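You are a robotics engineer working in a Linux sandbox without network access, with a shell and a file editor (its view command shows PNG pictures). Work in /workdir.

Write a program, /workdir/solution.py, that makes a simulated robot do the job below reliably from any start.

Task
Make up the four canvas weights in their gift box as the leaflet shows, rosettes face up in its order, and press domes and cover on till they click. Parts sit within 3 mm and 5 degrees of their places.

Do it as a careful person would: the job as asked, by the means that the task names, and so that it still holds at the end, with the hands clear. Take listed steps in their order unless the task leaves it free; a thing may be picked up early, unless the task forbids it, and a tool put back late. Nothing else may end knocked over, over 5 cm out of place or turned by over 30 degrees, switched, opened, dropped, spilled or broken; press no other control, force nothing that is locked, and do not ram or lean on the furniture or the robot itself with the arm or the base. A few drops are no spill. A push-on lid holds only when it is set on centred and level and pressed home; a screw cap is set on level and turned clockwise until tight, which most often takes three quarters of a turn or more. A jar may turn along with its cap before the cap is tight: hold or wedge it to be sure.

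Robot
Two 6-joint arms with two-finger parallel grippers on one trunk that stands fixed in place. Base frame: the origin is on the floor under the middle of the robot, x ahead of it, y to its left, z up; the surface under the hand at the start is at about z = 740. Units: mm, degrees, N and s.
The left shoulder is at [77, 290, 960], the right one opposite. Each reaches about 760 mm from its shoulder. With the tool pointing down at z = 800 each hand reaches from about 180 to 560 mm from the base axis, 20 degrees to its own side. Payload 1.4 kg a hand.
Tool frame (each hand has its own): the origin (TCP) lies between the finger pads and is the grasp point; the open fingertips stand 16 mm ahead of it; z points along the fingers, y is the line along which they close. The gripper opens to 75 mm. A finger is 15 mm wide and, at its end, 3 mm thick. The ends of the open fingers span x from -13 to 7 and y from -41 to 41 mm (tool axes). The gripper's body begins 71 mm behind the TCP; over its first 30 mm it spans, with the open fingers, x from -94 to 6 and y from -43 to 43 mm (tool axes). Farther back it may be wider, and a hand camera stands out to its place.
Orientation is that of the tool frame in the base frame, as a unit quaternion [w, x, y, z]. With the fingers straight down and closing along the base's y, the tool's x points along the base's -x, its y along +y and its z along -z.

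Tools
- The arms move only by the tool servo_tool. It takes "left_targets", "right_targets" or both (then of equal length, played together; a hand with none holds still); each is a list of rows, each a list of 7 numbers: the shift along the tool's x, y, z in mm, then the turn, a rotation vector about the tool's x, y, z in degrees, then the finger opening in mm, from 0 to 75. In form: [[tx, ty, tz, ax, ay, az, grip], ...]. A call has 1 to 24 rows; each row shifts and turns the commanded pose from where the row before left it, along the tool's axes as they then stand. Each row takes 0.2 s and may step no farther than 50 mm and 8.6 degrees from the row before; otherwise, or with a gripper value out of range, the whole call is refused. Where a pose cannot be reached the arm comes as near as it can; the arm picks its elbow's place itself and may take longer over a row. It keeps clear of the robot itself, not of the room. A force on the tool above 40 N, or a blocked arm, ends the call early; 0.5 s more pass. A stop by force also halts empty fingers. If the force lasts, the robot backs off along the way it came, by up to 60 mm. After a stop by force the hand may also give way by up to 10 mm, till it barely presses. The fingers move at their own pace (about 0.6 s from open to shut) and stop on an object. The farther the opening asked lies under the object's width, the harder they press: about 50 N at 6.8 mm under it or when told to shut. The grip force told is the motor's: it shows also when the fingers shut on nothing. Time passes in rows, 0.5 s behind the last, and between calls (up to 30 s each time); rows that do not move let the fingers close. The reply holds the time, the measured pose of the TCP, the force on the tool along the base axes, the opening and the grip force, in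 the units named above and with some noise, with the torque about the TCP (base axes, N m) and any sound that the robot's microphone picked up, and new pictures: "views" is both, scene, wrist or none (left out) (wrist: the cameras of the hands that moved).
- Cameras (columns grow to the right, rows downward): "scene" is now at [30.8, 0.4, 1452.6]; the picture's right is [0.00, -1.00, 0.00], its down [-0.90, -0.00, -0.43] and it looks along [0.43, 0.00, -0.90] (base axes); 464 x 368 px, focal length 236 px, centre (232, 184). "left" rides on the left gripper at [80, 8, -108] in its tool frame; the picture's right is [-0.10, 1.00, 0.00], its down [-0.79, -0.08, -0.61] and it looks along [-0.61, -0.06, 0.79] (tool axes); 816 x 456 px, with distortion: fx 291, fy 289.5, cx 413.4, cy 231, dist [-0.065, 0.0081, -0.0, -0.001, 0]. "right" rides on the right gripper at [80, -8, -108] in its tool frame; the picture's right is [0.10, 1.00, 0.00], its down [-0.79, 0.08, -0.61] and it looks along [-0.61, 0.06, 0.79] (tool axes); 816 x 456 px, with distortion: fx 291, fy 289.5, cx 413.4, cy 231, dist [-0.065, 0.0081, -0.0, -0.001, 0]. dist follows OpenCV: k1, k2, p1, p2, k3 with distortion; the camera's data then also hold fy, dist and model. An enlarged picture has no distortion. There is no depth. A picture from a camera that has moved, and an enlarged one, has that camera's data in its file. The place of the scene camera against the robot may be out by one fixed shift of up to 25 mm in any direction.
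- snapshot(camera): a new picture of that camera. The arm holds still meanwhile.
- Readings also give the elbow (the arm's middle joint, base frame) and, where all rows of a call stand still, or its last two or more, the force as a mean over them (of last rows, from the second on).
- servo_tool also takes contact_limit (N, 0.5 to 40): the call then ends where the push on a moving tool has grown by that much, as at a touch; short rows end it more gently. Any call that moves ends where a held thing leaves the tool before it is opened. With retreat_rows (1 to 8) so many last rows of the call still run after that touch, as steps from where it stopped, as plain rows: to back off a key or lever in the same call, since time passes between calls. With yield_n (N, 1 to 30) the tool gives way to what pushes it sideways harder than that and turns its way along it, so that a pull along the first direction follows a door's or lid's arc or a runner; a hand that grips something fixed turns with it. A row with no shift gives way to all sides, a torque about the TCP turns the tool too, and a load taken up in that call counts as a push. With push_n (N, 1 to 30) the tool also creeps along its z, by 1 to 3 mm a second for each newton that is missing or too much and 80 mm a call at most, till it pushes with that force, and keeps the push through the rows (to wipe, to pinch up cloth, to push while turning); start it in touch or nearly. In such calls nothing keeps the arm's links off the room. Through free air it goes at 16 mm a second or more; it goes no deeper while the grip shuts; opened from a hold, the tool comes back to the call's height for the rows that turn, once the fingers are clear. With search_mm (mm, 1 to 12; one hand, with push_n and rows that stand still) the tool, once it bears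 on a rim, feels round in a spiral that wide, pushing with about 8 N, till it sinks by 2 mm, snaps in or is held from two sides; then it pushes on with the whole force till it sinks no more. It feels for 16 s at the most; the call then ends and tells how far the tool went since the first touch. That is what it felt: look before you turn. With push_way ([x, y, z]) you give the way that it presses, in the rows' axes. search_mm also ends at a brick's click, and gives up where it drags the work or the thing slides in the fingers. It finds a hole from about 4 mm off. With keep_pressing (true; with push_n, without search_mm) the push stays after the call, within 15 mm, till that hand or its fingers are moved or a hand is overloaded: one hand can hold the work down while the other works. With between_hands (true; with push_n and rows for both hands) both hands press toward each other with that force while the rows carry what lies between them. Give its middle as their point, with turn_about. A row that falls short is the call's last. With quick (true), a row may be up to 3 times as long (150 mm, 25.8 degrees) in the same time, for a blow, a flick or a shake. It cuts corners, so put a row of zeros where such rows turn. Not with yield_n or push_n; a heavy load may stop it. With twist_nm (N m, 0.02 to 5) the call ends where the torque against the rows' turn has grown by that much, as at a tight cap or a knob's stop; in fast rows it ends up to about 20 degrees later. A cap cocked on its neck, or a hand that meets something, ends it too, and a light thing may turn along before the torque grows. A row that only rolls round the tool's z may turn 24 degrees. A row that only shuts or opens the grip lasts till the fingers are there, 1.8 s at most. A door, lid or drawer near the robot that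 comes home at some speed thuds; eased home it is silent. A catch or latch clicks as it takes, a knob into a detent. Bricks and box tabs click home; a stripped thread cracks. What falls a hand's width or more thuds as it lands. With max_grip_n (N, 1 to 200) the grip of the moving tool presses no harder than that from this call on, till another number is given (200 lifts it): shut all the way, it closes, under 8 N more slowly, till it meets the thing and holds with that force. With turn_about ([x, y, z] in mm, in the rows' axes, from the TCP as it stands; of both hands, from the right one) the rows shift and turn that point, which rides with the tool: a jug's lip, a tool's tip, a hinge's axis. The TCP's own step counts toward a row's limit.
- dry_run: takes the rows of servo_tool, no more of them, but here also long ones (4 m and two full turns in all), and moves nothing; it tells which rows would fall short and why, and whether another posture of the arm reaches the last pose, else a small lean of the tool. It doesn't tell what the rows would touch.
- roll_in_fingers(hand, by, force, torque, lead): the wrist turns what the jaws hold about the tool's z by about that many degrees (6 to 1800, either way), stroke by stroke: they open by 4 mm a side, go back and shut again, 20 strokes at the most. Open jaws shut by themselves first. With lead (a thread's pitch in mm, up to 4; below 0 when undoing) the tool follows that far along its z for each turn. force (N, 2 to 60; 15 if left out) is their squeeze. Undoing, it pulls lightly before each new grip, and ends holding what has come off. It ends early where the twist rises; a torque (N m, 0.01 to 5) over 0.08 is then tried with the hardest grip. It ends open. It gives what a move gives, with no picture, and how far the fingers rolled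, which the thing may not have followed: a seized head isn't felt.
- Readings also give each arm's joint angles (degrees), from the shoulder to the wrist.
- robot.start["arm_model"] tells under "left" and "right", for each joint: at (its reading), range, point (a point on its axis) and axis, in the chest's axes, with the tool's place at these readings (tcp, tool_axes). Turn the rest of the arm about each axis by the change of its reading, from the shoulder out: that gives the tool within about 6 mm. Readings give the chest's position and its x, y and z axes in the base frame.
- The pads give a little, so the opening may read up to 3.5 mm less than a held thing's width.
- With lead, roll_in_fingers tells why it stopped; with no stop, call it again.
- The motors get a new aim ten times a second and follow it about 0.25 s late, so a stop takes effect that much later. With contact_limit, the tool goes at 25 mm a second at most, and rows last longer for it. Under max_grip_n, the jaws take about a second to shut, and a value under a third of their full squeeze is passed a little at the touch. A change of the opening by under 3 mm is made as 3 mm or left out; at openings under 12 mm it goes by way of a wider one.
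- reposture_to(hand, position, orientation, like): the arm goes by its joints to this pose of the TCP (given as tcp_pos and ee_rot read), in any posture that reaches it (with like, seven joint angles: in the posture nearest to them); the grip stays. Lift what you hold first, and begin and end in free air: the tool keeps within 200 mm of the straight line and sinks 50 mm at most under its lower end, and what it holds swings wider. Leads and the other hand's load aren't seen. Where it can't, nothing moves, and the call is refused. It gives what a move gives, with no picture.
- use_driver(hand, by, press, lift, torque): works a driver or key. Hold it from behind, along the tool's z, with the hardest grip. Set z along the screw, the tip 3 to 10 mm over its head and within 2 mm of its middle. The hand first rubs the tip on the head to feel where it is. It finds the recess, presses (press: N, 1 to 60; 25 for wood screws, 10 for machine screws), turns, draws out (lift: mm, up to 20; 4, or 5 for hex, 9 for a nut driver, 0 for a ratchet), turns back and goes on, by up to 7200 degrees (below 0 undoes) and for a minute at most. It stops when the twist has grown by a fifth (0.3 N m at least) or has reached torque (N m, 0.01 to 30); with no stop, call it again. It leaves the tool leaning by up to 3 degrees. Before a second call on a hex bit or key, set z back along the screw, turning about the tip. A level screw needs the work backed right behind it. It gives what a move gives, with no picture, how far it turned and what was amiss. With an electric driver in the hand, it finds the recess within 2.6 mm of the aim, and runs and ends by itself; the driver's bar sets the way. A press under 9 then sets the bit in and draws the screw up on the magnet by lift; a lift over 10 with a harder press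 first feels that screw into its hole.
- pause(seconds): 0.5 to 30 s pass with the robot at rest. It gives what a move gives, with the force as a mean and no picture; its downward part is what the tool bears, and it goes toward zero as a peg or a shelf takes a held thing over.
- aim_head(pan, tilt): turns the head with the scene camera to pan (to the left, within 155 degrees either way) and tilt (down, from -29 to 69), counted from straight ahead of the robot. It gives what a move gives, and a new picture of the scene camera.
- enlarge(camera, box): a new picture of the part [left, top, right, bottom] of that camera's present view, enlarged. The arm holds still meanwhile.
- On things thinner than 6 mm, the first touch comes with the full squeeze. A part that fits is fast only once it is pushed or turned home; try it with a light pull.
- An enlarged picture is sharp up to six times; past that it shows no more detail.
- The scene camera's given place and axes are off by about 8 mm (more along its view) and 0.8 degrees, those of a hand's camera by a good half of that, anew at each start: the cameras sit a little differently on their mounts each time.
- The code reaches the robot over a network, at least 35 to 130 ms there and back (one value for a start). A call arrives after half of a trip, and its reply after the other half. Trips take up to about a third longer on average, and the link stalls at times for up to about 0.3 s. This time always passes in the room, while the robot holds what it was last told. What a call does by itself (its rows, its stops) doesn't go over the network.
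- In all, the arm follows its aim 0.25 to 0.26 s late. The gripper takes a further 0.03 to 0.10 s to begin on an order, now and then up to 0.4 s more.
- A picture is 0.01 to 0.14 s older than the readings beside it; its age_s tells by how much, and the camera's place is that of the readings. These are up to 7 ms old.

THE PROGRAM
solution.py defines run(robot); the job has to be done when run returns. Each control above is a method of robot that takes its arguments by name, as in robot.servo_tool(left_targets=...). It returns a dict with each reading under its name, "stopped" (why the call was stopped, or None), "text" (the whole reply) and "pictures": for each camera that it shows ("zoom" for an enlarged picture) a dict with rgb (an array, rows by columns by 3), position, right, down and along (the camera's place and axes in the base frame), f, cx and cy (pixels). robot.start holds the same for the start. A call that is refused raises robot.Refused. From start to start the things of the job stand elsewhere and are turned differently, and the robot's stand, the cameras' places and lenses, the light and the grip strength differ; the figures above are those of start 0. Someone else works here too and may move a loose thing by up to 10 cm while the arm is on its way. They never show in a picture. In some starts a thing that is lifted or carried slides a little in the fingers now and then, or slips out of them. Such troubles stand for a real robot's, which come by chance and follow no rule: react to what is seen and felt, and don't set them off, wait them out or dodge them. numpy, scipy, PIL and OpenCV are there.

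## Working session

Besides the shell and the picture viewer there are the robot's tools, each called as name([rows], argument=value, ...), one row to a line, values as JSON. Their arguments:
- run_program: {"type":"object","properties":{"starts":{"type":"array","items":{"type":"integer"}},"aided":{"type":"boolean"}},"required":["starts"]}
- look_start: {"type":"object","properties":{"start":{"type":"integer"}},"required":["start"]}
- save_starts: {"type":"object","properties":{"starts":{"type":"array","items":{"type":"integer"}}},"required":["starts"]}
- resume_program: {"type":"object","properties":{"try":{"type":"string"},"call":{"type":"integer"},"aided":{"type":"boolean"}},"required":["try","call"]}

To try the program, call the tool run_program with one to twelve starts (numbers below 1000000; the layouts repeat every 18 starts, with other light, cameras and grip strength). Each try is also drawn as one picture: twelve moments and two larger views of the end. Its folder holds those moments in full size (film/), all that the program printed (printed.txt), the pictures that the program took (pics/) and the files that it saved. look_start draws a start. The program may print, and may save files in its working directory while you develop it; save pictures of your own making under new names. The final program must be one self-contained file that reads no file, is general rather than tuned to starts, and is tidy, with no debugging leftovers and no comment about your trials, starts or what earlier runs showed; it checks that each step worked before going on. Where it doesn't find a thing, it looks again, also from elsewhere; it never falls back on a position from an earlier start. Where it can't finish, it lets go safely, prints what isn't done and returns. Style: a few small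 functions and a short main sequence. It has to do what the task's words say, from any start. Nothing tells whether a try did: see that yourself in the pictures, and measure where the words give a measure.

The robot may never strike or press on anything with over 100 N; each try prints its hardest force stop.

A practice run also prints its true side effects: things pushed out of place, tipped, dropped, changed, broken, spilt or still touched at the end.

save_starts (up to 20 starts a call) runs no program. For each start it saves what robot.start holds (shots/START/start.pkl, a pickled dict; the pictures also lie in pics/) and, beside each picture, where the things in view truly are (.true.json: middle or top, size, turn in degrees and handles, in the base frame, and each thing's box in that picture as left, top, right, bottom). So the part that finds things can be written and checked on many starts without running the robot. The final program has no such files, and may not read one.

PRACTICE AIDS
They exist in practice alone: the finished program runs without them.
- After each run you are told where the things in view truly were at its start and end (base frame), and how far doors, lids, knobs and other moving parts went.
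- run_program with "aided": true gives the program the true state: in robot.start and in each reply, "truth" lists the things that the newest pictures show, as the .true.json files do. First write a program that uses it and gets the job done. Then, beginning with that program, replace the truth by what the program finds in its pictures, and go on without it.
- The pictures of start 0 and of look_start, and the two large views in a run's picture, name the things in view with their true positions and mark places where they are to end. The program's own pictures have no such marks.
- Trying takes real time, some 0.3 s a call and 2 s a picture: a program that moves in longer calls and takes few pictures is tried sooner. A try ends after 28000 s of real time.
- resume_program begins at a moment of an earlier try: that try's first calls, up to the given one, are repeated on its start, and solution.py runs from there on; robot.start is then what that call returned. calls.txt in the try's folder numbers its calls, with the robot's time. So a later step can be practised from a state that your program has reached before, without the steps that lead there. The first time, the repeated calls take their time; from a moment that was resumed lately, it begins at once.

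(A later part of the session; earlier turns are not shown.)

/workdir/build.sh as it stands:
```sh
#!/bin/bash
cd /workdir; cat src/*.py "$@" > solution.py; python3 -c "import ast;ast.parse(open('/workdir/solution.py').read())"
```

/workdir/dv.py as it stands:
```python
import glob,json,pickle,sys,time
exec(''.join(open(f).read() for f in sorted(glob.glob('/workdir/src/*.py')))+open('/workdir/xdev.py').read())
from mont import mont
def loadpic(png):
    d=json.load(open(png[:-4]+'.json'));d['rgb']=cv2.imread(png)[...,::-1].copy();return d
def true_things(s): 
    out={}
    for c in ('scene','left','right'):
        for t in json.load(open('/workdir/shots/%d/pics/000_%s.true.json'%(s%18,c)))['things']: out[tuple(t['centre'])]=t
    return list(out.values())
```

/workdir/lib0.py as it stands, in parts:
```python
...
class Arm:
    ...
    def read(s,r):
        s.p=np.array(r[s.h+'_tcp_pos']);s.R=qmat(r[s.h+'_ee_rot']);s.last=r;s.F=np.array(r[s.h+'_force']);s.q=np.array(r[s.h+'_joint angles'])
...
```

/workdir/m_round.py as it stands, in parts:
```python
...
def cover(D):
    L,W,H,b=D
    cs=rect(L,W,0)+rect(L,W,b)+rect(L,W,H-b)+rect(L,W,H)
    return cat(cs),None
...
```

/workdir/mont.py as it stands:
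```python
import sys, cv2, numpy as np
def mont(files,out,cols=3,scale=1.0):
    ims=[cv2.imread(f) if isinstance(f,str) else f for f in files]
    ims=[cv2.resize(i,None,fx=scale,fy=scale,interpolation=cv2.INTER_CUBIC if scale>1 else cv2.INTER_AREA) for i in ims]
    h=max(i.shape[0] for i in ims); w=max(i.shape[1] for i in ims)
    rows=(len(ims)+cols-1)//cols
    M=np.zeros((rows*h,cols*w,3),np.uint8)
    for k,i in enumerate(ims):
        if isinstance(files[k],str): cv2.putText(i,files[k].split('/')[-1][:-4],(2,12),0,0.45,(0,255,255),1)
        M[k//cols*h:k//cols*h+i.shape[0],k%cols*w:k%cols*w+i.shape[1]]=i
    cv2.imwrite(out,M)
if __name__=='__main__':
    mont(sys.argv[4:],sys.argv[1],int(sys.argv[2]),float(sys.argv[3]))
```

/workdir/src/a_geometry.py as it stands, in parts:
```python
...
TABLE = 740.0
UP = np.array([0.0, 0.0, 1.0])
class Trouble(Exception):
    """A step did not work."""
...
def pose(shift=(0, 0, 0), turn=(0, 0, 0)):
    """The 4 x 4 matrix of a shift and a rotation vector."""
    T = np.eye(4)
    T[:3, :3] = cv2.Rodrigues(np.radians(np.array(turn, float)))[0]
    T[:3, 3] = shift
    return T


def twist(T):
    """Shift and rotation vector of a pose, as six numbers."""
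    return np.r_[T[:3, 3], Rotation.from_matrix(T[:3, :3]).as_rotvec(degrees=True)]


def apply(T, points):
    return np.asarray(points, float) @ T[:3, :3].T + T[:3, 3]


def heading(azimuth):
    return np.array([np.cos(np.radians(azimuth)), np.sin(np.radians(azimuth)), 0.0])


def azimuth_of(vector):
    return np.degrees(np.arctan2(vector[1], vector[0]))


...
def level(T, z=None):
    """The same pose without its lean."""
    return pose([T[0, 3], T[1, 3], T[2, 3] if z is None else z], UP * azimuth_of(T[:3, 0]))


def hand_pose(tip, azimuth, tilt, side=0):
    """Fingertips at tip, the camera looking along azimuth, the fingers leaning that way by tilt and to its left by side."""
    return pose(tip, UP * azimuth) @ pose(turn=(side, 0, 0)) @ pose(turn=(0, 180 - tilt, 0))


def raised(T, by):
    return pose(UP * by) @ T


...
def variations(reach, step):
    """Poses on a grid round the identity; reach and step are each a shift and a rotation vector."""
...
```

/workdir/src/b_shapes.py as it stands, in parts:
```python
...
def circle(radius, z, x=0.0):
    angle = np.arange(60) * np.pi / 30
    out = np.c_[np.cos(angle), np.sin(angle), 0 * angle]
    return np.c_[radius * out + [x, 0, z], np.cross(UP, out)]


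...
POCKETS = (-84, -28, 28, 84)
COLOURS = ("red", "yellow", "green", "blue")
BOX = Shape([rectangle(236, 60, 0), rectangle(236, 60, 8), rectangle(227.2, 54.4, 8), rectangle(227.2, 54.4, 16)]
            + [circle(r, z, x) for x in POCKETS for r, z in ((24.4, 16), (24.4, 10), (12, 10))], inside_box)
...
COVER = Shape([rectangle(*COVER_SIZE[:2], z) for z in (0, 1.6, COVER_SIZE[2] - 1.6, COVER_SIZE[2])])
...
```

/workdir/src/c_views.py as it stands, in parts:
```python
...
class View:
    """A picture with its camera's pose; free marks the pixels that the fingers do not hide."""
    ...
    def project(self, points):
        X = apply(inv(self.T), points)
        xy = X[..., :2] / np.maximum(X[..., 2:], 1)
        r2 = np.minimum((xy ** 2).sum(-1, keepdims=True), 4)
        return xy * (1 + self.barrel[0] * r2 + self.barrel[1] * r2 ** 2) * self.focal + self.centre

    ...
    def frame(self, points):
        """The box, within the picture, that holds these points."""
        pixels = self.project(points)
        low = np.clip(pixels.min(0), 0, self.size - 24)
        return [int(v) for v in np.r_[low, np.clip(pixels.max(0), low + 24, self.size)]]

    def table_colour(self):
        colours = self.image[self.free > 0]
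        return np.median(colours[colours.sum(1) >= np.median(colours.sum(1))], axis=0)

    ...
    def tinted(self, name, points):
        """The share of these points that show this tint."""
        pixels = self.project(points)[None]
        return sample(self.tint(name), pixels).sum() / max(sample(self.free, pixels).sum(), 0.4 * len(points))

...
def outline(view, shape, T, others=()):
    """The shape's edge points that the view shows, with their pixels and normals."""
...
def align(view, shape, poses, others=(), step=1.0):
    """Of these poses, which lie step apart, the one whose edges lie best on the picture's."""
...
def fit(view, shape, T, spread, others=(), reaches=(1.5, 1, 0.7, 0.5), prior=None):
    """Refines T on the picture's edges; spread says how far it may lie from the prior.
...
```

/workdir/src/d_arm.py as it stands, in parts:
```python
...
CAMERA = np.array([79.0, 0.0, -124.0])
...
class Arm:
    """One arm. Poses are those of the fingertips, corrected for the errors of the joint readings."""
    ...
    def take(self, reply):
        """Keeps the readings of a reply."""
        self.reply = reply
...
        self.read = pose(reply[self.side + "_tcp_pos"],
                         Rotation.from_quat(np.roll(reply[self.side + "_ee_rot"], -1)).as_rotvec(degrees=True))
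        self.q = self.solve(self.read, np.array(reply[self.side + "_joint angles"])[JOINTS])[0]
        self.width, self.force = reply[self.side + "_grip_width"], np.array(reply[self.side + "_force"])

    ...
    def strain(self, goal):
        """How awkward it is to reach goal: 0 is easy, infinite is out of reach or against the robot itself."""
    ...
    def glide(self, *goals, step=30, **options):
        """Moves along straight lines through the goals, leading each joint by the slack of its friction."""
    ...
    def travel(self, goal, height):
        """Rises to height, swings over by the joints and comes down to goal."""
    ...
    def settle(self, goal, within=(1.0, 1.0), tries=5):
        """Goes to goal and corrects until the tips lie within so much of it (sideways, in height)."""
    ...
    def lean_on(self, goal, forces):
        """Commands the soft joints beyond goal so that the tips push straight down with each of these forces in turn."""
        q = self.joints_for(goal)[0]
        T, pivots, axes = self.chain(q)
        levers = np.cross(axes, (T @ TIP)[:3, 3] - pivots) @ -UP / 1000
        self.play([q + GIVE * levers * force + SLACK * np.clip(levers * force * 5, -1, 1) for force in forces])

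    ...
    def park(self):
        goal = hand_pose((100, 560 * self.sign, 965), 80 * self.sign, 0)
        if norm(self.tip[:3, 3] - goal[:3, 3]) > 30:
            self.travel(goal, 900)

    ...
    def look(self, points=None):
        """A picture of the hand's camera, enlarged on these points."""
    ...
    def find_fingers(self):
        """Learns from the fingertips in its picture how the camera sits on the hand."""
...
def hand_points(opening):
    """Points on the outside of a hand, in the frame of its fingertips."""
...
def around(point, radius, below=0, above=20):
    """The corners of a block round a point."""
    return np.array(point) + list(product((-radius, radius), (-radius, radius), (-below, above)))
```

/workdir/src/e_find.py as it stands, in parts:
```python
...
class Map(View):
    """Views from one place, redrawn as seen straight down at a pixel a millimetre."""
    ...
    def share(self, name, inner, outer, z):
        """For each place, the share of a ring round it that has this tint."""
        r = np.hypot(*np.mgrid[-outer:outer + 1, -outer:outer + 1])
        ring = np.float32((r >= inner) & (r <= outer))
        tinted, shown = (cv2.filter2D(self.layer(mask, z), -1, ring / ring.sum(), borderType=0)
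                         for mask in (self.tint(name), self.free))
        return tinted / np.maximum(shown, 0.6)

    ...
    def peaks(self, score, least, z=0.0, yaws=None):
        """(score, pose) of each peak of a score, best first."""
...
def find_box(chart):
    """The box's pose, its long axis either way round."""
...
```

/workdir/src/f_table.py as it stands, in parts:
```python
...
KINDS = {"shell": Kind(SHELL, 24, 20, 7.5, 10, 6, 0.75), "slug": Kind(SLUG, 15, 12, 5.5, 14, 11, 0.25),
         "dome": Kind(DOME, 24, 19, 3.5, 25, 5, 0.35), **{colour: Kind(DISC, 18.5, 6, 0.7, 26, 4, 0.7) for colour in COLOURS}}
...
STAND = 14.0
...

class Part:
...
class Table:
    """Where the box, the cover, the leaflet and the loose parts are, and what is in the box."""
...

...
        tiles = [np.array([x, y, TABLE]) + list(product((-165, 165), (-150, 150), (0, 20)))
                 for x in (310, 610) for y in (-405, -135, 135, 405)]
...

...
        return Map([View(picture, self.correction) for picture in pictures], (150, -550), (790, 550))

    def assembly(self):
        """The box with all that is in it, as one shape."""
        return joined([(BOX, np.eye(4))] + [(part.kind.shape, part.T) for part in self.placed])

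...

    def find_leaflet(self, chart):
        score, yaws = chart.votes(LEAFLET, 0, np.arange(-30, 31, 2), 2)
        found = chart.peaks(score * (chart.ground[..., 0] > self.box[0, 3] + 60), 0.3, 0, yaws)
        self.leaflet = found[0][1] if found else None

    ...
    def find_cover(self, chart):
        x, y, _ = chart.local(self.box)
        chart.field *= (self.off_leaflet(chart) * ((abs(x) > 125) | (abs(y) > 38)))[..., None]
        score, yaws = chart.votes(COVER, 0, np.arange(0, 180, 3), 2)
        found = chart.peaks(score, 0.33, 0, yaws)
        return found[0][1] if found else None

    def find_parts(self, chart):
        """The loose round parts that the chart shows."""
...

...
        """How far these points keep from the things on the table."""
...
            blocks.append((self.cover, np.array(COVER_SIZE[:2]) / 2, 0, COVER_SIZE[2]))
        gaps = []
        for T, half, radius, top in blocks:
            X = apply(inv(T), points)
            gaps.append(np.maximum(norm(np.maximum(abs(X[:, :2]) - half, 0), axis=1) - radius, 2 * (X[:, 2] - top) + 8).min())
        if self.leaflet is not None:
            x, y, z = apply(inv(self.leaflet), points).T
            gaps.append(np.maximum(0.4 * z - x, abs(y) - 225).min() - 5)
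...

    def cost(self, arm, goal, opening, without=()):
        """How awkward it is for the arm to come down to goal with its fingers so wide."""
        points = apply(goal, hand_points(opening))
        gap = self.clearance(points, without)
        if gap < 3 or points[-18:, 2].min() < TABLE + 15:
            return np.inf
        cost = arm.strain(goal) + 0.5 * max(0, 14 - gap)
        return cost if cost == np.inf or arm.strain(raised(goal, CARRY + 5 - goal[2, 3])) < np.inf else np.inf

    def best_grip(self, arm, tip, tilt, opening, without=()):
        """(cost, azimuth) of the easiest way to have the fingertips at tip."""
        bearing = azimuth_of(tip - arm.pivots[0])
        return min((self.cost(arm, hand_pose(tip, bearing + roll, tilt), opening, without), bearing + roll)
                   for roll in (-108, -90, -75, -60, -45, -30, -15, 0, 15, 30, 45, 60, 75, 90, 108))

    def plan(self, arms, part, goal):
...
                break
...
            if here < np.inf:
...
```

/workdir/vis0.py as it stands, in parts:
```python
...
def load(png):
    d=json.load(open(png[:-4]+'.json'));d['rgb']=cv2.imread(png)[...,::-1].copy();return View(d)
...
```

```bash
cd /workdir && python3 - <<'EOF'
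s=open('src/f_table.py').read()
s=s.replace('''    def clearance(self, points, without=None):
        """How far these points keep from the things on the table."""
        blocks = [(self.box, (118, 30), 0, 16)]
        blocks += [(self.box @ part.T, (0, 0), part.kind.radius, part.kind.height) for part in self.placed]
        blocks += [(part.T, (0, 0), part.kind.radius, part.kind.height) for part in self.loose if part is not without]
        if self.cover is not None and without != "cover":
''','''    def clearance(self, points, without=()):
        """How far these points keep from the things on the table."""
        blocks = [] if "box" in without else [(self.box, (118, 30), 0, 16)]
        blocks += [(self.box @ part.T, (0, 0), part.kind.radius, part.kind.height) for part in self.placed if part not in without]
        blocks += [(part.T, (0, 0), part.kind.radius, part.kind.height) for part in self.loose if part not in without]
        if self.cover is not None and "cover" not in without:
''').replace("without=None","without=()").replace("return min(gaps)","return min(gaps, default=99)")
s=s.replace("arm.strain(raised(goal, 50))","arm.strain(raised(goal, CARRY + 5 - goal[2, 3]))")
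s=s.replace("STAND = 14.0","STAND = 14.0\nCARRY = TABLE + 62")
s=s[:s.index('    def plan(self')]+'''    def plan(self, arms, part, goal):
        """The easiest way to carry a part to the place goal."""
        plans, width = [Plan(np.inf, None, 0, 0, 0)], 2 * part.kind.radius
        hosts = [other for other in self.placed if norm((self.box @ other.T)[:2, 3] - goal[:2]) < 10]
        tip = goal + UP * (part.kind.grip + (part.kind.rim - 2 if goal[2] > TABLE + 5 else 0))
        for tilt, arm in product((0, 10, -12, 20, -24, 28, 35, 41), arms):
            if min(plan.cost for plan in plans) < 0.1 * abs(tilt):
                break
            here, start = self.best_grip(arm, part.T[:3, 3] + UP * part.kind.grip, tilt, width + 18, [part])
            if here < np.inf:
                there, end = self.best_grip(arm, tip, tilt, width + 9, [part, "box", *hosts])
                plans.append(Plan(here + there + 0.1 * abs(tilt), arm, tilt, start, end))
        return min(plans, key=lambda plan: plan.cost)

'''
s=s.replace('''STAND = 14.0''','''Plan = namedtuple("Plan", "cost arm tilt start end")
STAND = 14.0''')
s=s.replace('''    def head_chart(self):
        """A chart from enlarged pictures of the head camera."""''','''    def head_pictures(self):''')
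s=s.replace('''        pictures = [self.robot.enlarge(camera="scene", box=self.head.frame(tile))["pictures"]["zoom"] for tile in tiles]
''','''        return [self.robot.enlarge(camera="scene", box=self.head.frame(tile))["pictures"]["zoom"] for tile in tiles]

    def head_chart(self, pictures):
''')
s=s.replace('''    def find_leaflet(''','''    def track_box(self, view, others=()):
        """Brings the box's pose up to date from a view in which it lies near where it was."""
        shape, spread = self.assembly(), (3, 3, 2, 0.4, 0.4, 1)
        T, support = fit(view, shape, self.box, spread, others, (2, 1.5, 1, 0.7, 0.5))
        if support < 0.6:
            T = align(view, shape, self.box @ variations((12, 12, 3.6, 0, 0, 4), (1.2, 1.2, 1.2, 1, 1, 1)), others, 1.2)
            T, support = fit(view, shape, T, spread, others)
        note(box=support, moved=(T - self.box)[:3, 3])  #D
        if support < 0.45:
            raise Trouble("the box is not where it was")
        self.box = T

    def find_leaflet(''')
open('src/f_table.py','w').write(s)
s=open('src/d_arm.py').read()
s=s.replace('''        self.reply = reply
''','''        self.reply = reply
        if extra(reply): note(**extra(reply))  #D
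''')
open('src/d_arm.py','w').write(s)
EOF
cat > src/g_job.py <<'EOF'

# ---------------------------------------------------------------- getting ready

def box_by_dots(view, box, order):
    """The box's pose from its coloured dots, in a view that may be some degrees out."""
    chart = Map([view], box[:2, 3] - 190, box[:2, 3] + 190)
    dots, pixels = [], []
    for colour, x in zip(order, POCKETS):
        for _, T in chart.peaks(chart.share(colour, 0, 12, 10) * (chart.share("navy", 17, 26, 12) > 0.4), 0.55, 10)[:1]:
            dots.append((x, 0, 10))
            pixels.append(view.project(T[:3, 3]))
    if len(dots) < 3:
        return None

    def misses(x):
        return np.r_[(view.project(apply(box @ pose(x[:3], x[3:]), dots)) - pixels).ravel() / 3, x / (15, 15, 15, 2.5, 2.5, 2.5)]
    x = least_squares(misses, np.zeros(6), loss="soft_l1").x
    return box @ pose(x[:3], x[3:])


def lookout(arm, table, point, roll, tilt):
    """A pose well above the table from which the hand's camera faces the point, or None."""
    azimuth = azimuth_of(point - arm.pivots[0]) + roll
    for distance in (230, 280, 330):
        T = hand_pose((0, 0, 0), azimuth, tilt)
        T[:3, 3] = point + 35 * heading(azimuth) - apply(T, CAMERA + distance * np.array([-0.61, 0, 0.79]))
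        T[2, 3] = max(T[2, 3], TABLE + 75)
        if arm.strain(T) < 6 and table.clearance(apply(T, hand_points(75))) > 30:
            return T
    return None


def calibrate(arm, table, order, trust):
    """Looks at the box from several sides to learn the errors of the arm's readings."""
    sights, fingers = [], False
    for roll, tilt in ((0, 10), (45, 0), (25, 25), (-25, 25), (-45, 0), (0, -10), (20, 5), (-20, 5)):
        goal = lookout(arm, table, table.box[:3, 3], roll, tilt)
        if goal is None or fingers and len(sights) > 5:
            continue
        arm.travel(goal, TABLE + 75)
        fingers = fingers or arm.find_fingers()
        view = arm.look(apply(table.box, list(product((-160, 160), (-70, 70), (0, 16)))))
        arm.white = view.table_colour() if arm.white is None else arm.white
        box = box_by_dots(view, table.box, order) if fingers else None
        if box is None:
            continue
        box = align(view, BOX, box @ variations((3, 3, 9, 4, 0, 0), (1.5, 1.5, 1.5, 2, 1, 1)), step=1.5)
        box, support = fit(view, BOX, box, (20, 20, 20, 4, 4, 4), reaches=(3, 2, 1.5, 1, 0.7, 0.5))
        note(sup=support); show(view, [(BOX, box)], "cal")  #D
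        if support > 0.6:
            sights.append((arm.q, inv(arm.tip) @ box))
            table.box = arm.calibrate(sights, table.box, trust)
    note(arm.side, off=arm.offsets, stand=twist(arm.stand), mount=twist(arm.mount), end=True)  #D
    if len(sights) < 3:
        raise Trouble(f"the {arm.side} hand's camera does not make out the box")


class Job:
    def __init__(self, robot):
        self.arms = [Arm(robot, side) for side in ("left", "right")]
        self.table = Table(robot)
        self.order = None

    def use(self, arm):
        """Takes every other arm out of the way."""
        for other in self.arms:
            if other is not arm:
                other.park()
        return arm

    def get_ready(self):
        """Finds the box, reads its order of colours, calibrates the arms and maps the table."""
        table = self.table
        self.use(None)
        pictures = table.head_pictures()
        chart = table.head_chart(pictures)
        box = find_box(chart)
        if box is None:
            raise Trouble("the box is not in sight")
        seen = align(chart, BOX, box @ variations((24, 24, 30, 0, 0, 2), (1.5, 1.5, 10, 1, 1, 1)), step=2)
        seen, support = fit(chart, BOX, seen, (10, 10, 15, 0.5, 0.5, 2), reaches=(3, 2, 2, 2))
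        self.order = [max(COLOURS, key=lambda colour: chart.tinted(colour, apply(seen, circle(7, 10, x)[:, :3]))) for x in POCKETS]
        note(self.order, seen[:3, 3], sup=support)  #D
        table.box = level(seen, TABLE)
        table.find_leaflet(chart)
        for arm in sorted(self.arms, key=lambda arm: norm(arm.pivots[0, :2] - box[:2, 3])):
            calibrate(self.use(arm), table, self.order, 30 if all(other.white is None for other in self.arms) else 0.5)
        table.correction = level(table.box) @ inv(level(seen))
        self.map_table(table.head_chart(pictures))

    def map_table(self, chart):
        table = self.table
        table.chart = chart
        table.find_leaflet(chart)
        table.loose = table.find_parts(chart)
        table.cover = table.find_cover(chart)
        note("map", " ".join("%s%d,%d" % (p.name[:2], *p.T[:2, 3]) for p in table.loose), table.cover is not None and table.cover[:2, 3], end=True)  #D

    def survey(self):
        self.use(None)
        self.map_table(self.table.head_chart(self.table.head_pictures()))

    # ---- round parts

    def locate(self, arm, part, reach):
        """Measures a loose part that lies within reach of where it is thought to be."""
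        shape, others = part.kind.shape, [(self.table.assembly(), self.table.box)]
        view = arm.look(around(part.T[:3, 3], part.kind.radius + reach + 8))
        T = align(view, shape, level(part.T) @ variations((reach, reach, min(reach, 4), 0, 0, 0), 1), others)
        T, support = fit(view, shape, T, (3, 3, 1.5, 0.3, 0.3, 0.01), others)
        looks = likeness(view, part.name, T)
        note(loc=(T - part.T)[:3, 3], z=T[2, 3] - TABLE, sup=support, looks=looks); show(view, [(shape, T)], part.name, others)  #D
        if support < 0.45 or looks < 0.5:
            raise Trouble(f"the {part.name} part is not where it was")
        part.T = level(T)

    def pick(self, plan, part):
        """Grips a part and lifts it. Returns its pose in the frame of the fingertips."""
        arm, kind = self.use(plan.arm), part.kind

        def hand(height):
            return hand_pose(part.T[:3, 3] + UP * height, plan.start, plan.tilt)
        grip = kind.grip if part.T[2, 3] > TABLE + 8 else max(kind.grip, 0.8 + 5.5 * np.sin(np.radians(abs(plan.tilt))))
        arm.opening = 2 * kind.radius + 18
        arm.travel(hand(kind.height + 20), CARRY)
        self.locate(arm, part, 18)
        arm.settle(hand(kind.height + 6), (3, 3), 3)
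        for _ in range(3):
            arm.settle(hand(grip), (1.5, 0.6), 6)
            self.locate(arm, part, 3)
            miss = arm.tip[:3, 3] - hand(grip)[:3, 3]
            if norm(miss[:2]) < 2.5 and abs(miss[2]) < 1.0:
                break
        else:
            if norm(miss[:2]) > 4 or abs(miss[2]) > 2:
                raise Trouble(f"the fingers do not get round the {part.name} part")
        arm.grip(0, GRIP)
        note(miss=miss, w=arm.width, end=True)  #D
        held = inv(arm.tip) @ pose(part.T[:3, 3], UP * plan.start)
        held[1, 3] = 0
        self.table.loose.remove(part)
        arm.glide(raised(hand(grip), 15), step=5)
        self.check_hold(arm, part)
        return held

    def check_hold(self, arm, part):
        if abs(arm.width - 2 * part.kind.radius + 1) > 3.5:
            raise Trouble(f"the {part.name} part is not in the fingers")

    def lower(self, plan, part, held, seat):
        """Brings the held part over its seat in the box and down into it."""
        arm, kind, table = plan.arm, part.kind, self.table

        def hand(height):
            return pose((table.box @ seat)[:3, 3] + UP * (kind.rim + height) + DEV.get("off", 0), UP * plan.end) @ inv(held)
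        arm.travel(hand(20), CARRY)
        for attempt in range(5):
            self.check_hold(arm, part)
            view = arm.look(around((table.box @ seat)[:3, 3], 52, 10, 35))
            held = self.in_hand(arm, view, part, held)
            table.track_box(view, [(kind.shape, arm.tip @ held)])
            miss = arm.tip[:3, 3] - hand(4)[:3, 3]
            miss = (arm.tip @ held)[:3, 3] - (hand(4) @ held)[:3, 3]
            note(miss=miss, end=True); show(view, [(kind.shape, arm.tip @ held), (table.assembly(), table.box)], "lower")  #D
            if attempt and norm(miss[:2]) < 0.9 + 0.2 * attempt:
                break
            arm.settle(hand(4), (0.8, 1.5), 5)
        arm.glide(hand(-3), step=2)
        view = arm.look(around((table.box @ seat)[:3, 3], 52, 10, 35)); held = self.in_hand(arm, view, part, held); table.track_box(view, [(kind.shape, arm.tip @ held)])  #D
        note(END=(inv(table.box @ seat) @ arm.tip @ held)[:3, 3], end=True); show(view, [(kind.shape, arm.tip @ held), (table.assembly(), table.box)], "end")  #D
        return held

    def in_hand(self, arm, view, part, held):
        """Measures how the part sits between the fingers."""
        shape, others = part.kind.shape, []
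        T = align(view, shape, arm.tip @ held @ variations((3, 0, 4, 0, 6, 0), (1, 1, 1, 1, 2, 1)))
        T, support = fit(view, shape, T, (2, 0.4, 2, 0.4, 3, 0.01), others)
        note(held=twist(inv(held) @ inv(arm.tip) @ T)[[0, 1, 2, 4]], sup=support)  #D
        return inv(arm.tip) @ T

    def let_go(self, arm, width):
        arm.grip(min(75, width + 9))
        arm.glide(raised(arm.tip, 25), step=8)


def likeness(view, name, T):
    """How much of a part's own colour the view shows where the part would be."""
    tint, radius, z = {"shell": ("purple", 19.6, 20), "slug": ("grey", 9, 12), "dome": ("gold", 22.8, 9)}.get(name, (name, 15, 5))
    return view.tinted(tint, apply(T, circle(radius, z)[:, :3]))


GRIP = 20

EOF
cat > xdev.py <<'EOF'

import pickle
np.set_printoptions(precision=1,suppress=True,linewidth=200)
NSAVE=[0];DEV={};LINE=[];LOG=open('log.txt','a') if __name__!='dv' else None
def fmt(v):
    if isinstance(v,np.ndarray): return '['+' '.join('%.1f'%x for x in v.ravel())+']'
    if isinstance(v,(float,np.floating)): return '%.2f'%v
    return str(v)[:150]
def note(*a,end=False,**k):
    LINE.extend([fmt(x) for x in a]+['%s=%s'%(n,fmt(v)) for n,v in k.items()])
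    if end:
        if LOG: LOG.write('%d| '%NSAVE[0]+' '.join(LINE)+'\n');LOG.flush()
        else: print(' '.join(LINE))
        LINE.clear()
def show(view,items,name,others=()):
    im=cv2.cvtColor(view.image.clip(0,255).astype(np.uint8),cv2.COLOR_RGB2BGR);NSAVE[0]+=1
    if not LOG: return
    pickle.dump(dict(view={k:v for k,v in view.__dict__.items() if k not in('image','free')},rgb=cv2.imencode('.jpg',im,[1,96])[1],free=cv2.imencode('.png',view.free.astype(np.uint8))[1],T=[T for _,T in items],others=[T for _,T in others]),open('v%03d_%s.pkl'%(NSAVE[0],name),'wb'))
    for k,(shape,T) in enumerate(items):
        _,u,_=outline(view,shape,T,[o for j,o in enumerate(items) if j!=k]+list(others))
        for q in u: cv2.circle(im,(int(q[0]*16),int(q[1]*16)),10,[(0,255,0),(0,255,255),(255,255,0)][k%3],-1,cv2.LINE_AA,4)
    cv2.imwrite('v%03d_%s.jpg'%(NSAVE[0],name),im)
def loadview(f):
    d=pickle.load(open(f,'rb'));v=View.__new__(View);v.__dict__.update(d['view']);v.image=cv2.imdecode(d['rgb'],1)[...,::-1].astype(np.float32);v.free=cv2.imdecode(d['free'],0).astype(np.float32);return v,d['T'],d['others']
def extra(r): return {q[:25]:v for q,v in r.items() if not q.startswith(('left_','right_','chest','head','arm_model')) and 'joints allow' not in q and q not in('text','truth','pictures','time') and v is not None}
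EOF
cat > exp14.py <<'EOF'
def run(robot):
    job=Job(robot);job.get_ready();t=job.table
    for stage in ('shell','slug','disc','dome'):
        for k in range(4):
            name=job.order[k] if stage=='disc' else stage;seat=pose((POCKETS[k],0,KINDS[name].seat));DEV['off']=heading(70*k)*{'disc':(0,1.2,2,3),'dome':(0,1,2,0)}.get(stage,(0,)*4)[k]
            for attempt in range(3):
              try:
                g=(t.box@seat)[:3,3];p=min([p for p in t.loose if p.name==name],key=lambda p:norm(p.T[:3,3]-g));plan=t.plan(job.arms,p,g);a=plan.arm
                note('==',name,k,a.side,plan.cost,plan.tilt,int(plan.start),int(plan.end),end=True)
                held=job.pick(plan,p);held=job.lower(plan,p,held,seat)
                if stage=='dome' and k%2==0:
                    G=a.tip
                    for F in (4,8,12,16,22):
                        a.lean_on(G,[F]*3);note(F,a.force,(a.tip-G)[:3,3])
                    a.glide(a.tip);note(end=True)
                job.let_go(a,2*p.kind.radius)
                v=a.look(around((t.box@seat)[:3,3],52,10,30));t.track_box(v,[(p.kind.shape,t.box@seat)]);o=[(t.assembly(),t.box)]
                T=align(v,p.kind.shape,t.box@seat@pose(UP*2)@variations((5,5,4,6,6,0),(1,1,1,6,6,1)),o);T,sup=fit(v,p.kind.shape,T,(2,2,2,4,4,.01),o);show(v,[(p.kind.shape,T),o[0]],'res')
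                note(RES=twist(inv(t.box@seat)@T)[:5],sup=sup,looks=likeness(v,name,t.box@seat),end=True)
                if stage=='dome' and k%2==1:
                    a.grip(12);G=hand_pose((t.box@seat)[:3,3]+UP*20,plan.end,plan.tilt);a.settle(raised(G,8))
                    for F in (4,8,12,16,22,30):
                        a.lean_on(G,[F]*3);note(F,a.force,(a.tip-G)[:3,3])
                    a.glide(raised(G,25));note(end=True)
                t.placed.append(Part(name,seat));break
              except Trouble as e:
                note('TROUBLE',e,end=True);a.grip(75);job.survey()
    for a in job.arms:
        job.use(a)
        for roll,tilt in ((0,10),(40,0),(-40,0),(0,25)):
            G=lookout(a,t,t.cover[:3,3],roll,tilt)
            if G is not None:
                a.travel(G,TABLE+75);v=a.look(apply(t.cover,list(product((-135,135),(-50,50),(0,40)))));show(v,[(COVER,t.cover)],'cover')
EOF
./build.sh xdev.py exp14.py
```

```text
(no output)
```

run_program(starts=[15])

```text
start 15: the program crashed; ended at 12 s after 11 calls; force stops 0; side effects: none; picture: runs/019_start15/film.png
truly, at the start (base frame, mm): gift box base middle [415.0, 11.0, 748.0], turned -92.0 degrees; weight shell middle [260.0, 212.0, 750.0], turned 125.0 degrees; steel slug middle [593.0, 257.0, 746.0], turned -149.0 degrees; rosette disc middle [565.0, -161.0, 757.0], turned -87.0 degrees; weight shell middle [322.0, 121.0, 750.0], turned -41.0 degrees; steel slug middle [277.0, 41.0, 746.0], turned -21.0 degrees; rosette disc middle [492.0, -95.0, 757.0], turned -87.0 degrees; weight shell middle [283.0, -28.0, 750.0], turned 59.0 degrees; steel slug middle [403.0, 191.0, 746.0], turned -62.0 degrees; rosette disc middle [562.0, -92.0, 757.0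], turned -87.0 degrees; weight shell middle [422.0, 270.0, 750.0], turned -89.0 degrees; steel slug middle [286.0, 310.0, 746.0], turned -24.0 degrees; rosette disc middle [495.0, -165.0, 757.0], turned -87.0 degrees; gold-rimmed dome middle [456.0, -326.0, 749.0], turned -40.0 degrees; gold-rimmed dome middle [243.0, -271.0, 749.0], turned -101.0 degrees; gold-rimmed dome middle [370.0, -180.0, 749.0], turned -18.0 degrees
truly, at the end (base frame, mm): gift box base middle [415.0, 11.0, 748.0], turned -92.0 degrees; weight shell middle [260.0, 212.0, 750.0], turned 125.0 degrees; steel slug middle [593.0, 257.0, 746.0], turned -149.0 degrees; rosette disc middle [565.0, -161.0, 757.0], turned -87.0 degrees; weight shell middle [322.0, 121.0, 750.0], turned -41.0 degrees; steel slug middle [277.0, 41.0, 746.0], turned -21.0 degrees; rosette disc middle [492.0, -95.0, 757.0], turned -87.0 degrees; weight shell middle [283.0, -28.0, 750.0], turned 59.0 degrees; steel slug middle [403.0, 191.0, 746.0], turned -62.0 degrees; rosette disc middle [562.0, -92.0, 757.0], turned -87.0 degrees; weight shell middle [422.0, 270.0, 750.0], turned -89.0 degrees; steel slug middle [286.0, 310.0, 746.0], turned -24.0 degrees; rosette disc middle [495.0, -165.0, 757.0], turned -87.0 degrees; gold-rimmed dome middle [456.0, -326.0, 749.0], turned -40.0 degrees; gold-rimmed dome middle [243.0, -271.0, 749.0], turned -101.0 degrees; gold-rimmed dome middle [370.0, -180.0, 749.0], turned -18.0 degrees
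Traceback (most recent call last):
  File "solution.py", line 957, in run
    job=Job(robot);job.get_ready();t=job.table
                   ~~~~~~~~~~~~~^^
  File "solution.py", line 817, in get_ready
    seen = align(chart, BOX, box @ variations((24, 24, 30, 0, 0, 2), (1.5, 1.5, 10, 1, 1, 1)), step=2)
  File "solution.py", line 269, in align
    return poses[(sample(field, view.project(placed)) * doubled(normals[keep])).sum((1, 2)).argmax()]
                  ~~~~~~^^^^^^^^^^^^^^^^^^^^^^^^^^^^^
  File "solution.py", line 228, in sample
    return cv2.remap(image, pixels.astype(np.float32), None, cv2.INTER_LINEAR, borderMode=cv2.BORDER_CONSTANT)
           ~~~~~~~~~^^^^^^^^^^^^^^^^^^^^^^^^^^^^^^^^^^^^^^^^^^^^^^^^^^^^^^^^^^^^^^^^^^^^^^^^^^^^^^^^^^^^^^^^^^
cv2.error: OpenCV(4.12.0) /io/opencv/modules/imgproc/src/imgwarp.cpp:1713: error: (-215:Assertion failed) dst.cols < SHRT_MAX && dst.rows < SHRT_MAX && src.cols < SHRT_MAX && src.rows < SHRT_MAX in function 'remap'
```

```bash
cd /workdir && cat build.sh && wc -l src/*.py xdev.py exp14.py dv.py && cat src/a_geometry.py src/b_shapes.py
```

```text
#!/bin/bash
cd /workdir; cat src/*.py "$@" > solution.py; python3 -c "import ast;ast.parse(open('/workdir/solution.py').read())"
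   81 src/a_geometry.py
   71 src/b_shapes.py
  140 src/c_views.py
  223 src/d_arm.py
   91 src/e_find.py
  131 src/f_table.py
  193 src/g_job.py
   25 xdev.py
   33 exp14.py
   10 dv.py
  998 total
"""Makes up four canvas weights in their gift box: shells, slugs, rosette discs, domes, cover.

The head camera finds the parts. The hand cameras calibrate the arms on the box and measure each
part before it is gripped, in the fingers and in its place. Units: mm, degrees, N.
"""
from collections import namedtuple
from itertools import product

import cv2
import numpy as np
from numpy.linalg import inv, norm
from scipy.ndimage import gaussian_filter1d
from scipy.optimize import least_squares
from scipy.spatial.transform import Rotation

TABLE = 740.0
UP = np.array([0.0, 0.0, 1.0])


class Trouble(Exception):
    """A step did not work."""


# ---------------------------------------------------------------- poses

def pose(shift=(0, 0, 0), turn=(0, 0, 0)):
    """The 4 x 4 matrix of a shift and a rotation vector."""
    T = np.eye(4)
    T[:3, :3] = cv2.Rodrigues(np.radians(np.array(turn, float)))[0]
    T[:3, 3] = shift
    return T


def twist(T):
    """Shift and rotation vector of a pose, as six numbers."""
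    return np.r_[T[:3, 3], Rotation.from_matrix(T[:3, :3]).as_rotvec(degrees=True)]


def apply(T, points):
    return np.asarray(points, float) @ T[:3, :3].T + T[:3, 3]


def heading(azimuth):
    return np.array([np.cos(np.radians(azimuth)), np.sin(np.radians(azimuth)), 0.0])


def azimuth_of(vector):
    return np.degrees(np.arctan2(vector[1], vector[0]))


def lean_of(T):
    return np.degrees(np.arccos(np.clip(T[2, 2], -1, 1)))


def level(T, z=None):
    """The same pose without its lean."""
    return pose([T[0, 3], T[1, 3], T[2, 3] if z is None else z], UP * azimuth_of(T[:3, 0]))


def hand_pose(tip, azimuth, tilt, side=0):
    """Fingertips at tip, the camera looking along azimuth, the fingers leaning that way by tilt and to its left by side."""
    return pose(tip, UP * azimuth) @ pose(turn=(side, 0, 0)) @ pose(turn=(0, 180 - tilt, 0))


def raised(T, by):
    return pose(UP * by) @ T


def between(A, B, share):
    step = twist(inv(A) @ B) * share
    return A @ pose(step[:3], step[3:])


def variations(reach, step):
    """Poses on a grid round the identity; reach and step are each a shift and a rotation vector."""
    spans = [np.arange(-round(r / s), round(r / s) + 1) * s for r, s in zip(reach, np.broadcast_to(step, 6))]
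    shifts = np.array(list(product(*spans[:3])))
    poses = np.array([pose(turn=turn) for turn in product(*spans[3:])])[:, None].repeat(len(shifts), 1)
    poses[:, :, :3, 3] = shifts
    return poses.reshape(-1, 4, 4)


# ---------------------------------------------------------------- shapes

def circle(radius, z, x=0.0):
    angle = np.arange(60) * np.pi / 30
    out = np.c_[np.cos(angle), np.sin(angle), 0 * angle]
    return np.c_[radius * out + [x, 0, z], np.cross(UP, out)]


def path(corners, spacing=3.0):
    """Points and tangents along straight lines through the corners."""
    pieces = []
    for a, b in zip(np.array(corners[:-1], float), np.array(corners[1:], float)):
        count = int(np.ceil(norm(b - a) / spacing))
        share = (np.arange(count)[:, None] + 0.5) / count
        pieces.append(np.c_[a + share * (b - a), np.tile((b - a) / norm(b - a), (count, 1))])
    return np.vstack(pieces)


def rectangle(length, width, z):
    return path([(x * length / 2, y * width / 2, z) for x, y in ((-1, -1), (1, -1), (1, 1), (-1, 1), (-1, -1))])


class Shape:
    """The sharp edges of a thing and a test for points inside it. The origin is the middle of its foot."""

    def __init__(self, edges, inside=None):
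        edges = np.vstack(edges)
        self.points, self.tangents = edges[:, :3], edges[:, 3:]
        self.inside = inside or (lambda X: np.zeros(X.shape[:-1], bool))


def turned(corners, rings):
    """A round thing from its corners (radius, z) and solid rings (inner, outer, foot, top)."""
    def inside(X):
        r, z = np.hypot(X[..., 0], X[..., 1]), X[..., 2]
        return np.any([(r >= a) & (r < b) & (z > foot) & (z < top) for a, b, foot, top in rings], axis=0)
    return Shape([circle(*corner) for corner in corners], inside)


def joined(parts):
    """One shape of several (shape, place)."""
    edges = [np.c_[apply(T, shape.points), shape.tangents @ T[:3, :3].T] for shape, T in parts]
    return Shape(edges, lambda X: np.any([shape.inside(apply(inv(T), X)) for shape, T in parts], axis=0))


def inside_box(X):
    x, y, z = abs(X[..., 0]), abs(X[..., 1]), X[..., 2]
    pocket = (np.hypot(abs(x - 56) - 28, y) < 24.4) & (z > 10)
    return ((x < 118) & (y < 30) & (z < 8) | (x < 113.6) & (y < 27.2) & (z < 16)) & ~pocket


def finger_outline(opening):
    outline = np.array([(-24.2, 0, -21.5), (-5.2, 0, -0.3), (5.1, 0, 0), (5.4, 2.8, 0.5), (5.8, 6.8, -23.1)])
    return Shape([path((outline + [0, opening / 2, 0]) * [1, side, 1], 1.0) for side in (-1, 1)])


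POCKETS = (-84, -28, 28, 84)
COLOURS = ("red", "yellow", "green", "blue")
BOX = Shape([rectangle(236, 60, 0), rectangle(236, 60, 8), rectangle(227.2, 54.4, 8), rectangle(227.2, 54.4, 16)]
            + [circle(r, z, x) for x in POCKETS for r, z in ((24.4, 16), (24.4, 10), (12, 10))], inside_box)
SHELL = turned([(24, 0), (24, 15), (21.2, 15), (21.2, 19.2), (20.4, 20), (18.9, 20), (18.9, 15), (16.5, 15)],
               [(0, 24, 0, 4), (15.5, 24, 4, 14), (16.5, 24, 14, 15), (18.9, 21.2, 15, 19.2), (18.9, 20.4, 19, 20)])
SLUG = turned([(14, 12), (15, 11), (15, 1)], [(0, 15, 1, 11), (0, 14, 0, 12)])
DISC = turned([(18.5, 0), (18.5, 4)], [(0, 18.5, 0, 4)])
DOME = turned([(24, 0), (24, 11.8), (21.6, 11.8), (21.6, 0)], [(21.6, 24, 0, 11.8)])

COVER_SIZE = (232.0, 59.4, 38.0)
COVER = Shape([rectangle(*COVER_SIZE[:2], z) for z in (0, 1.6, COVER_SIZE[2] - 1.6, COVER_SIZE[2])])
LEAFLET = Shape([path([(45, -210, 96), (0, -210, 0), (0, 210, 0), (45, 210, 96)], 6)])
```

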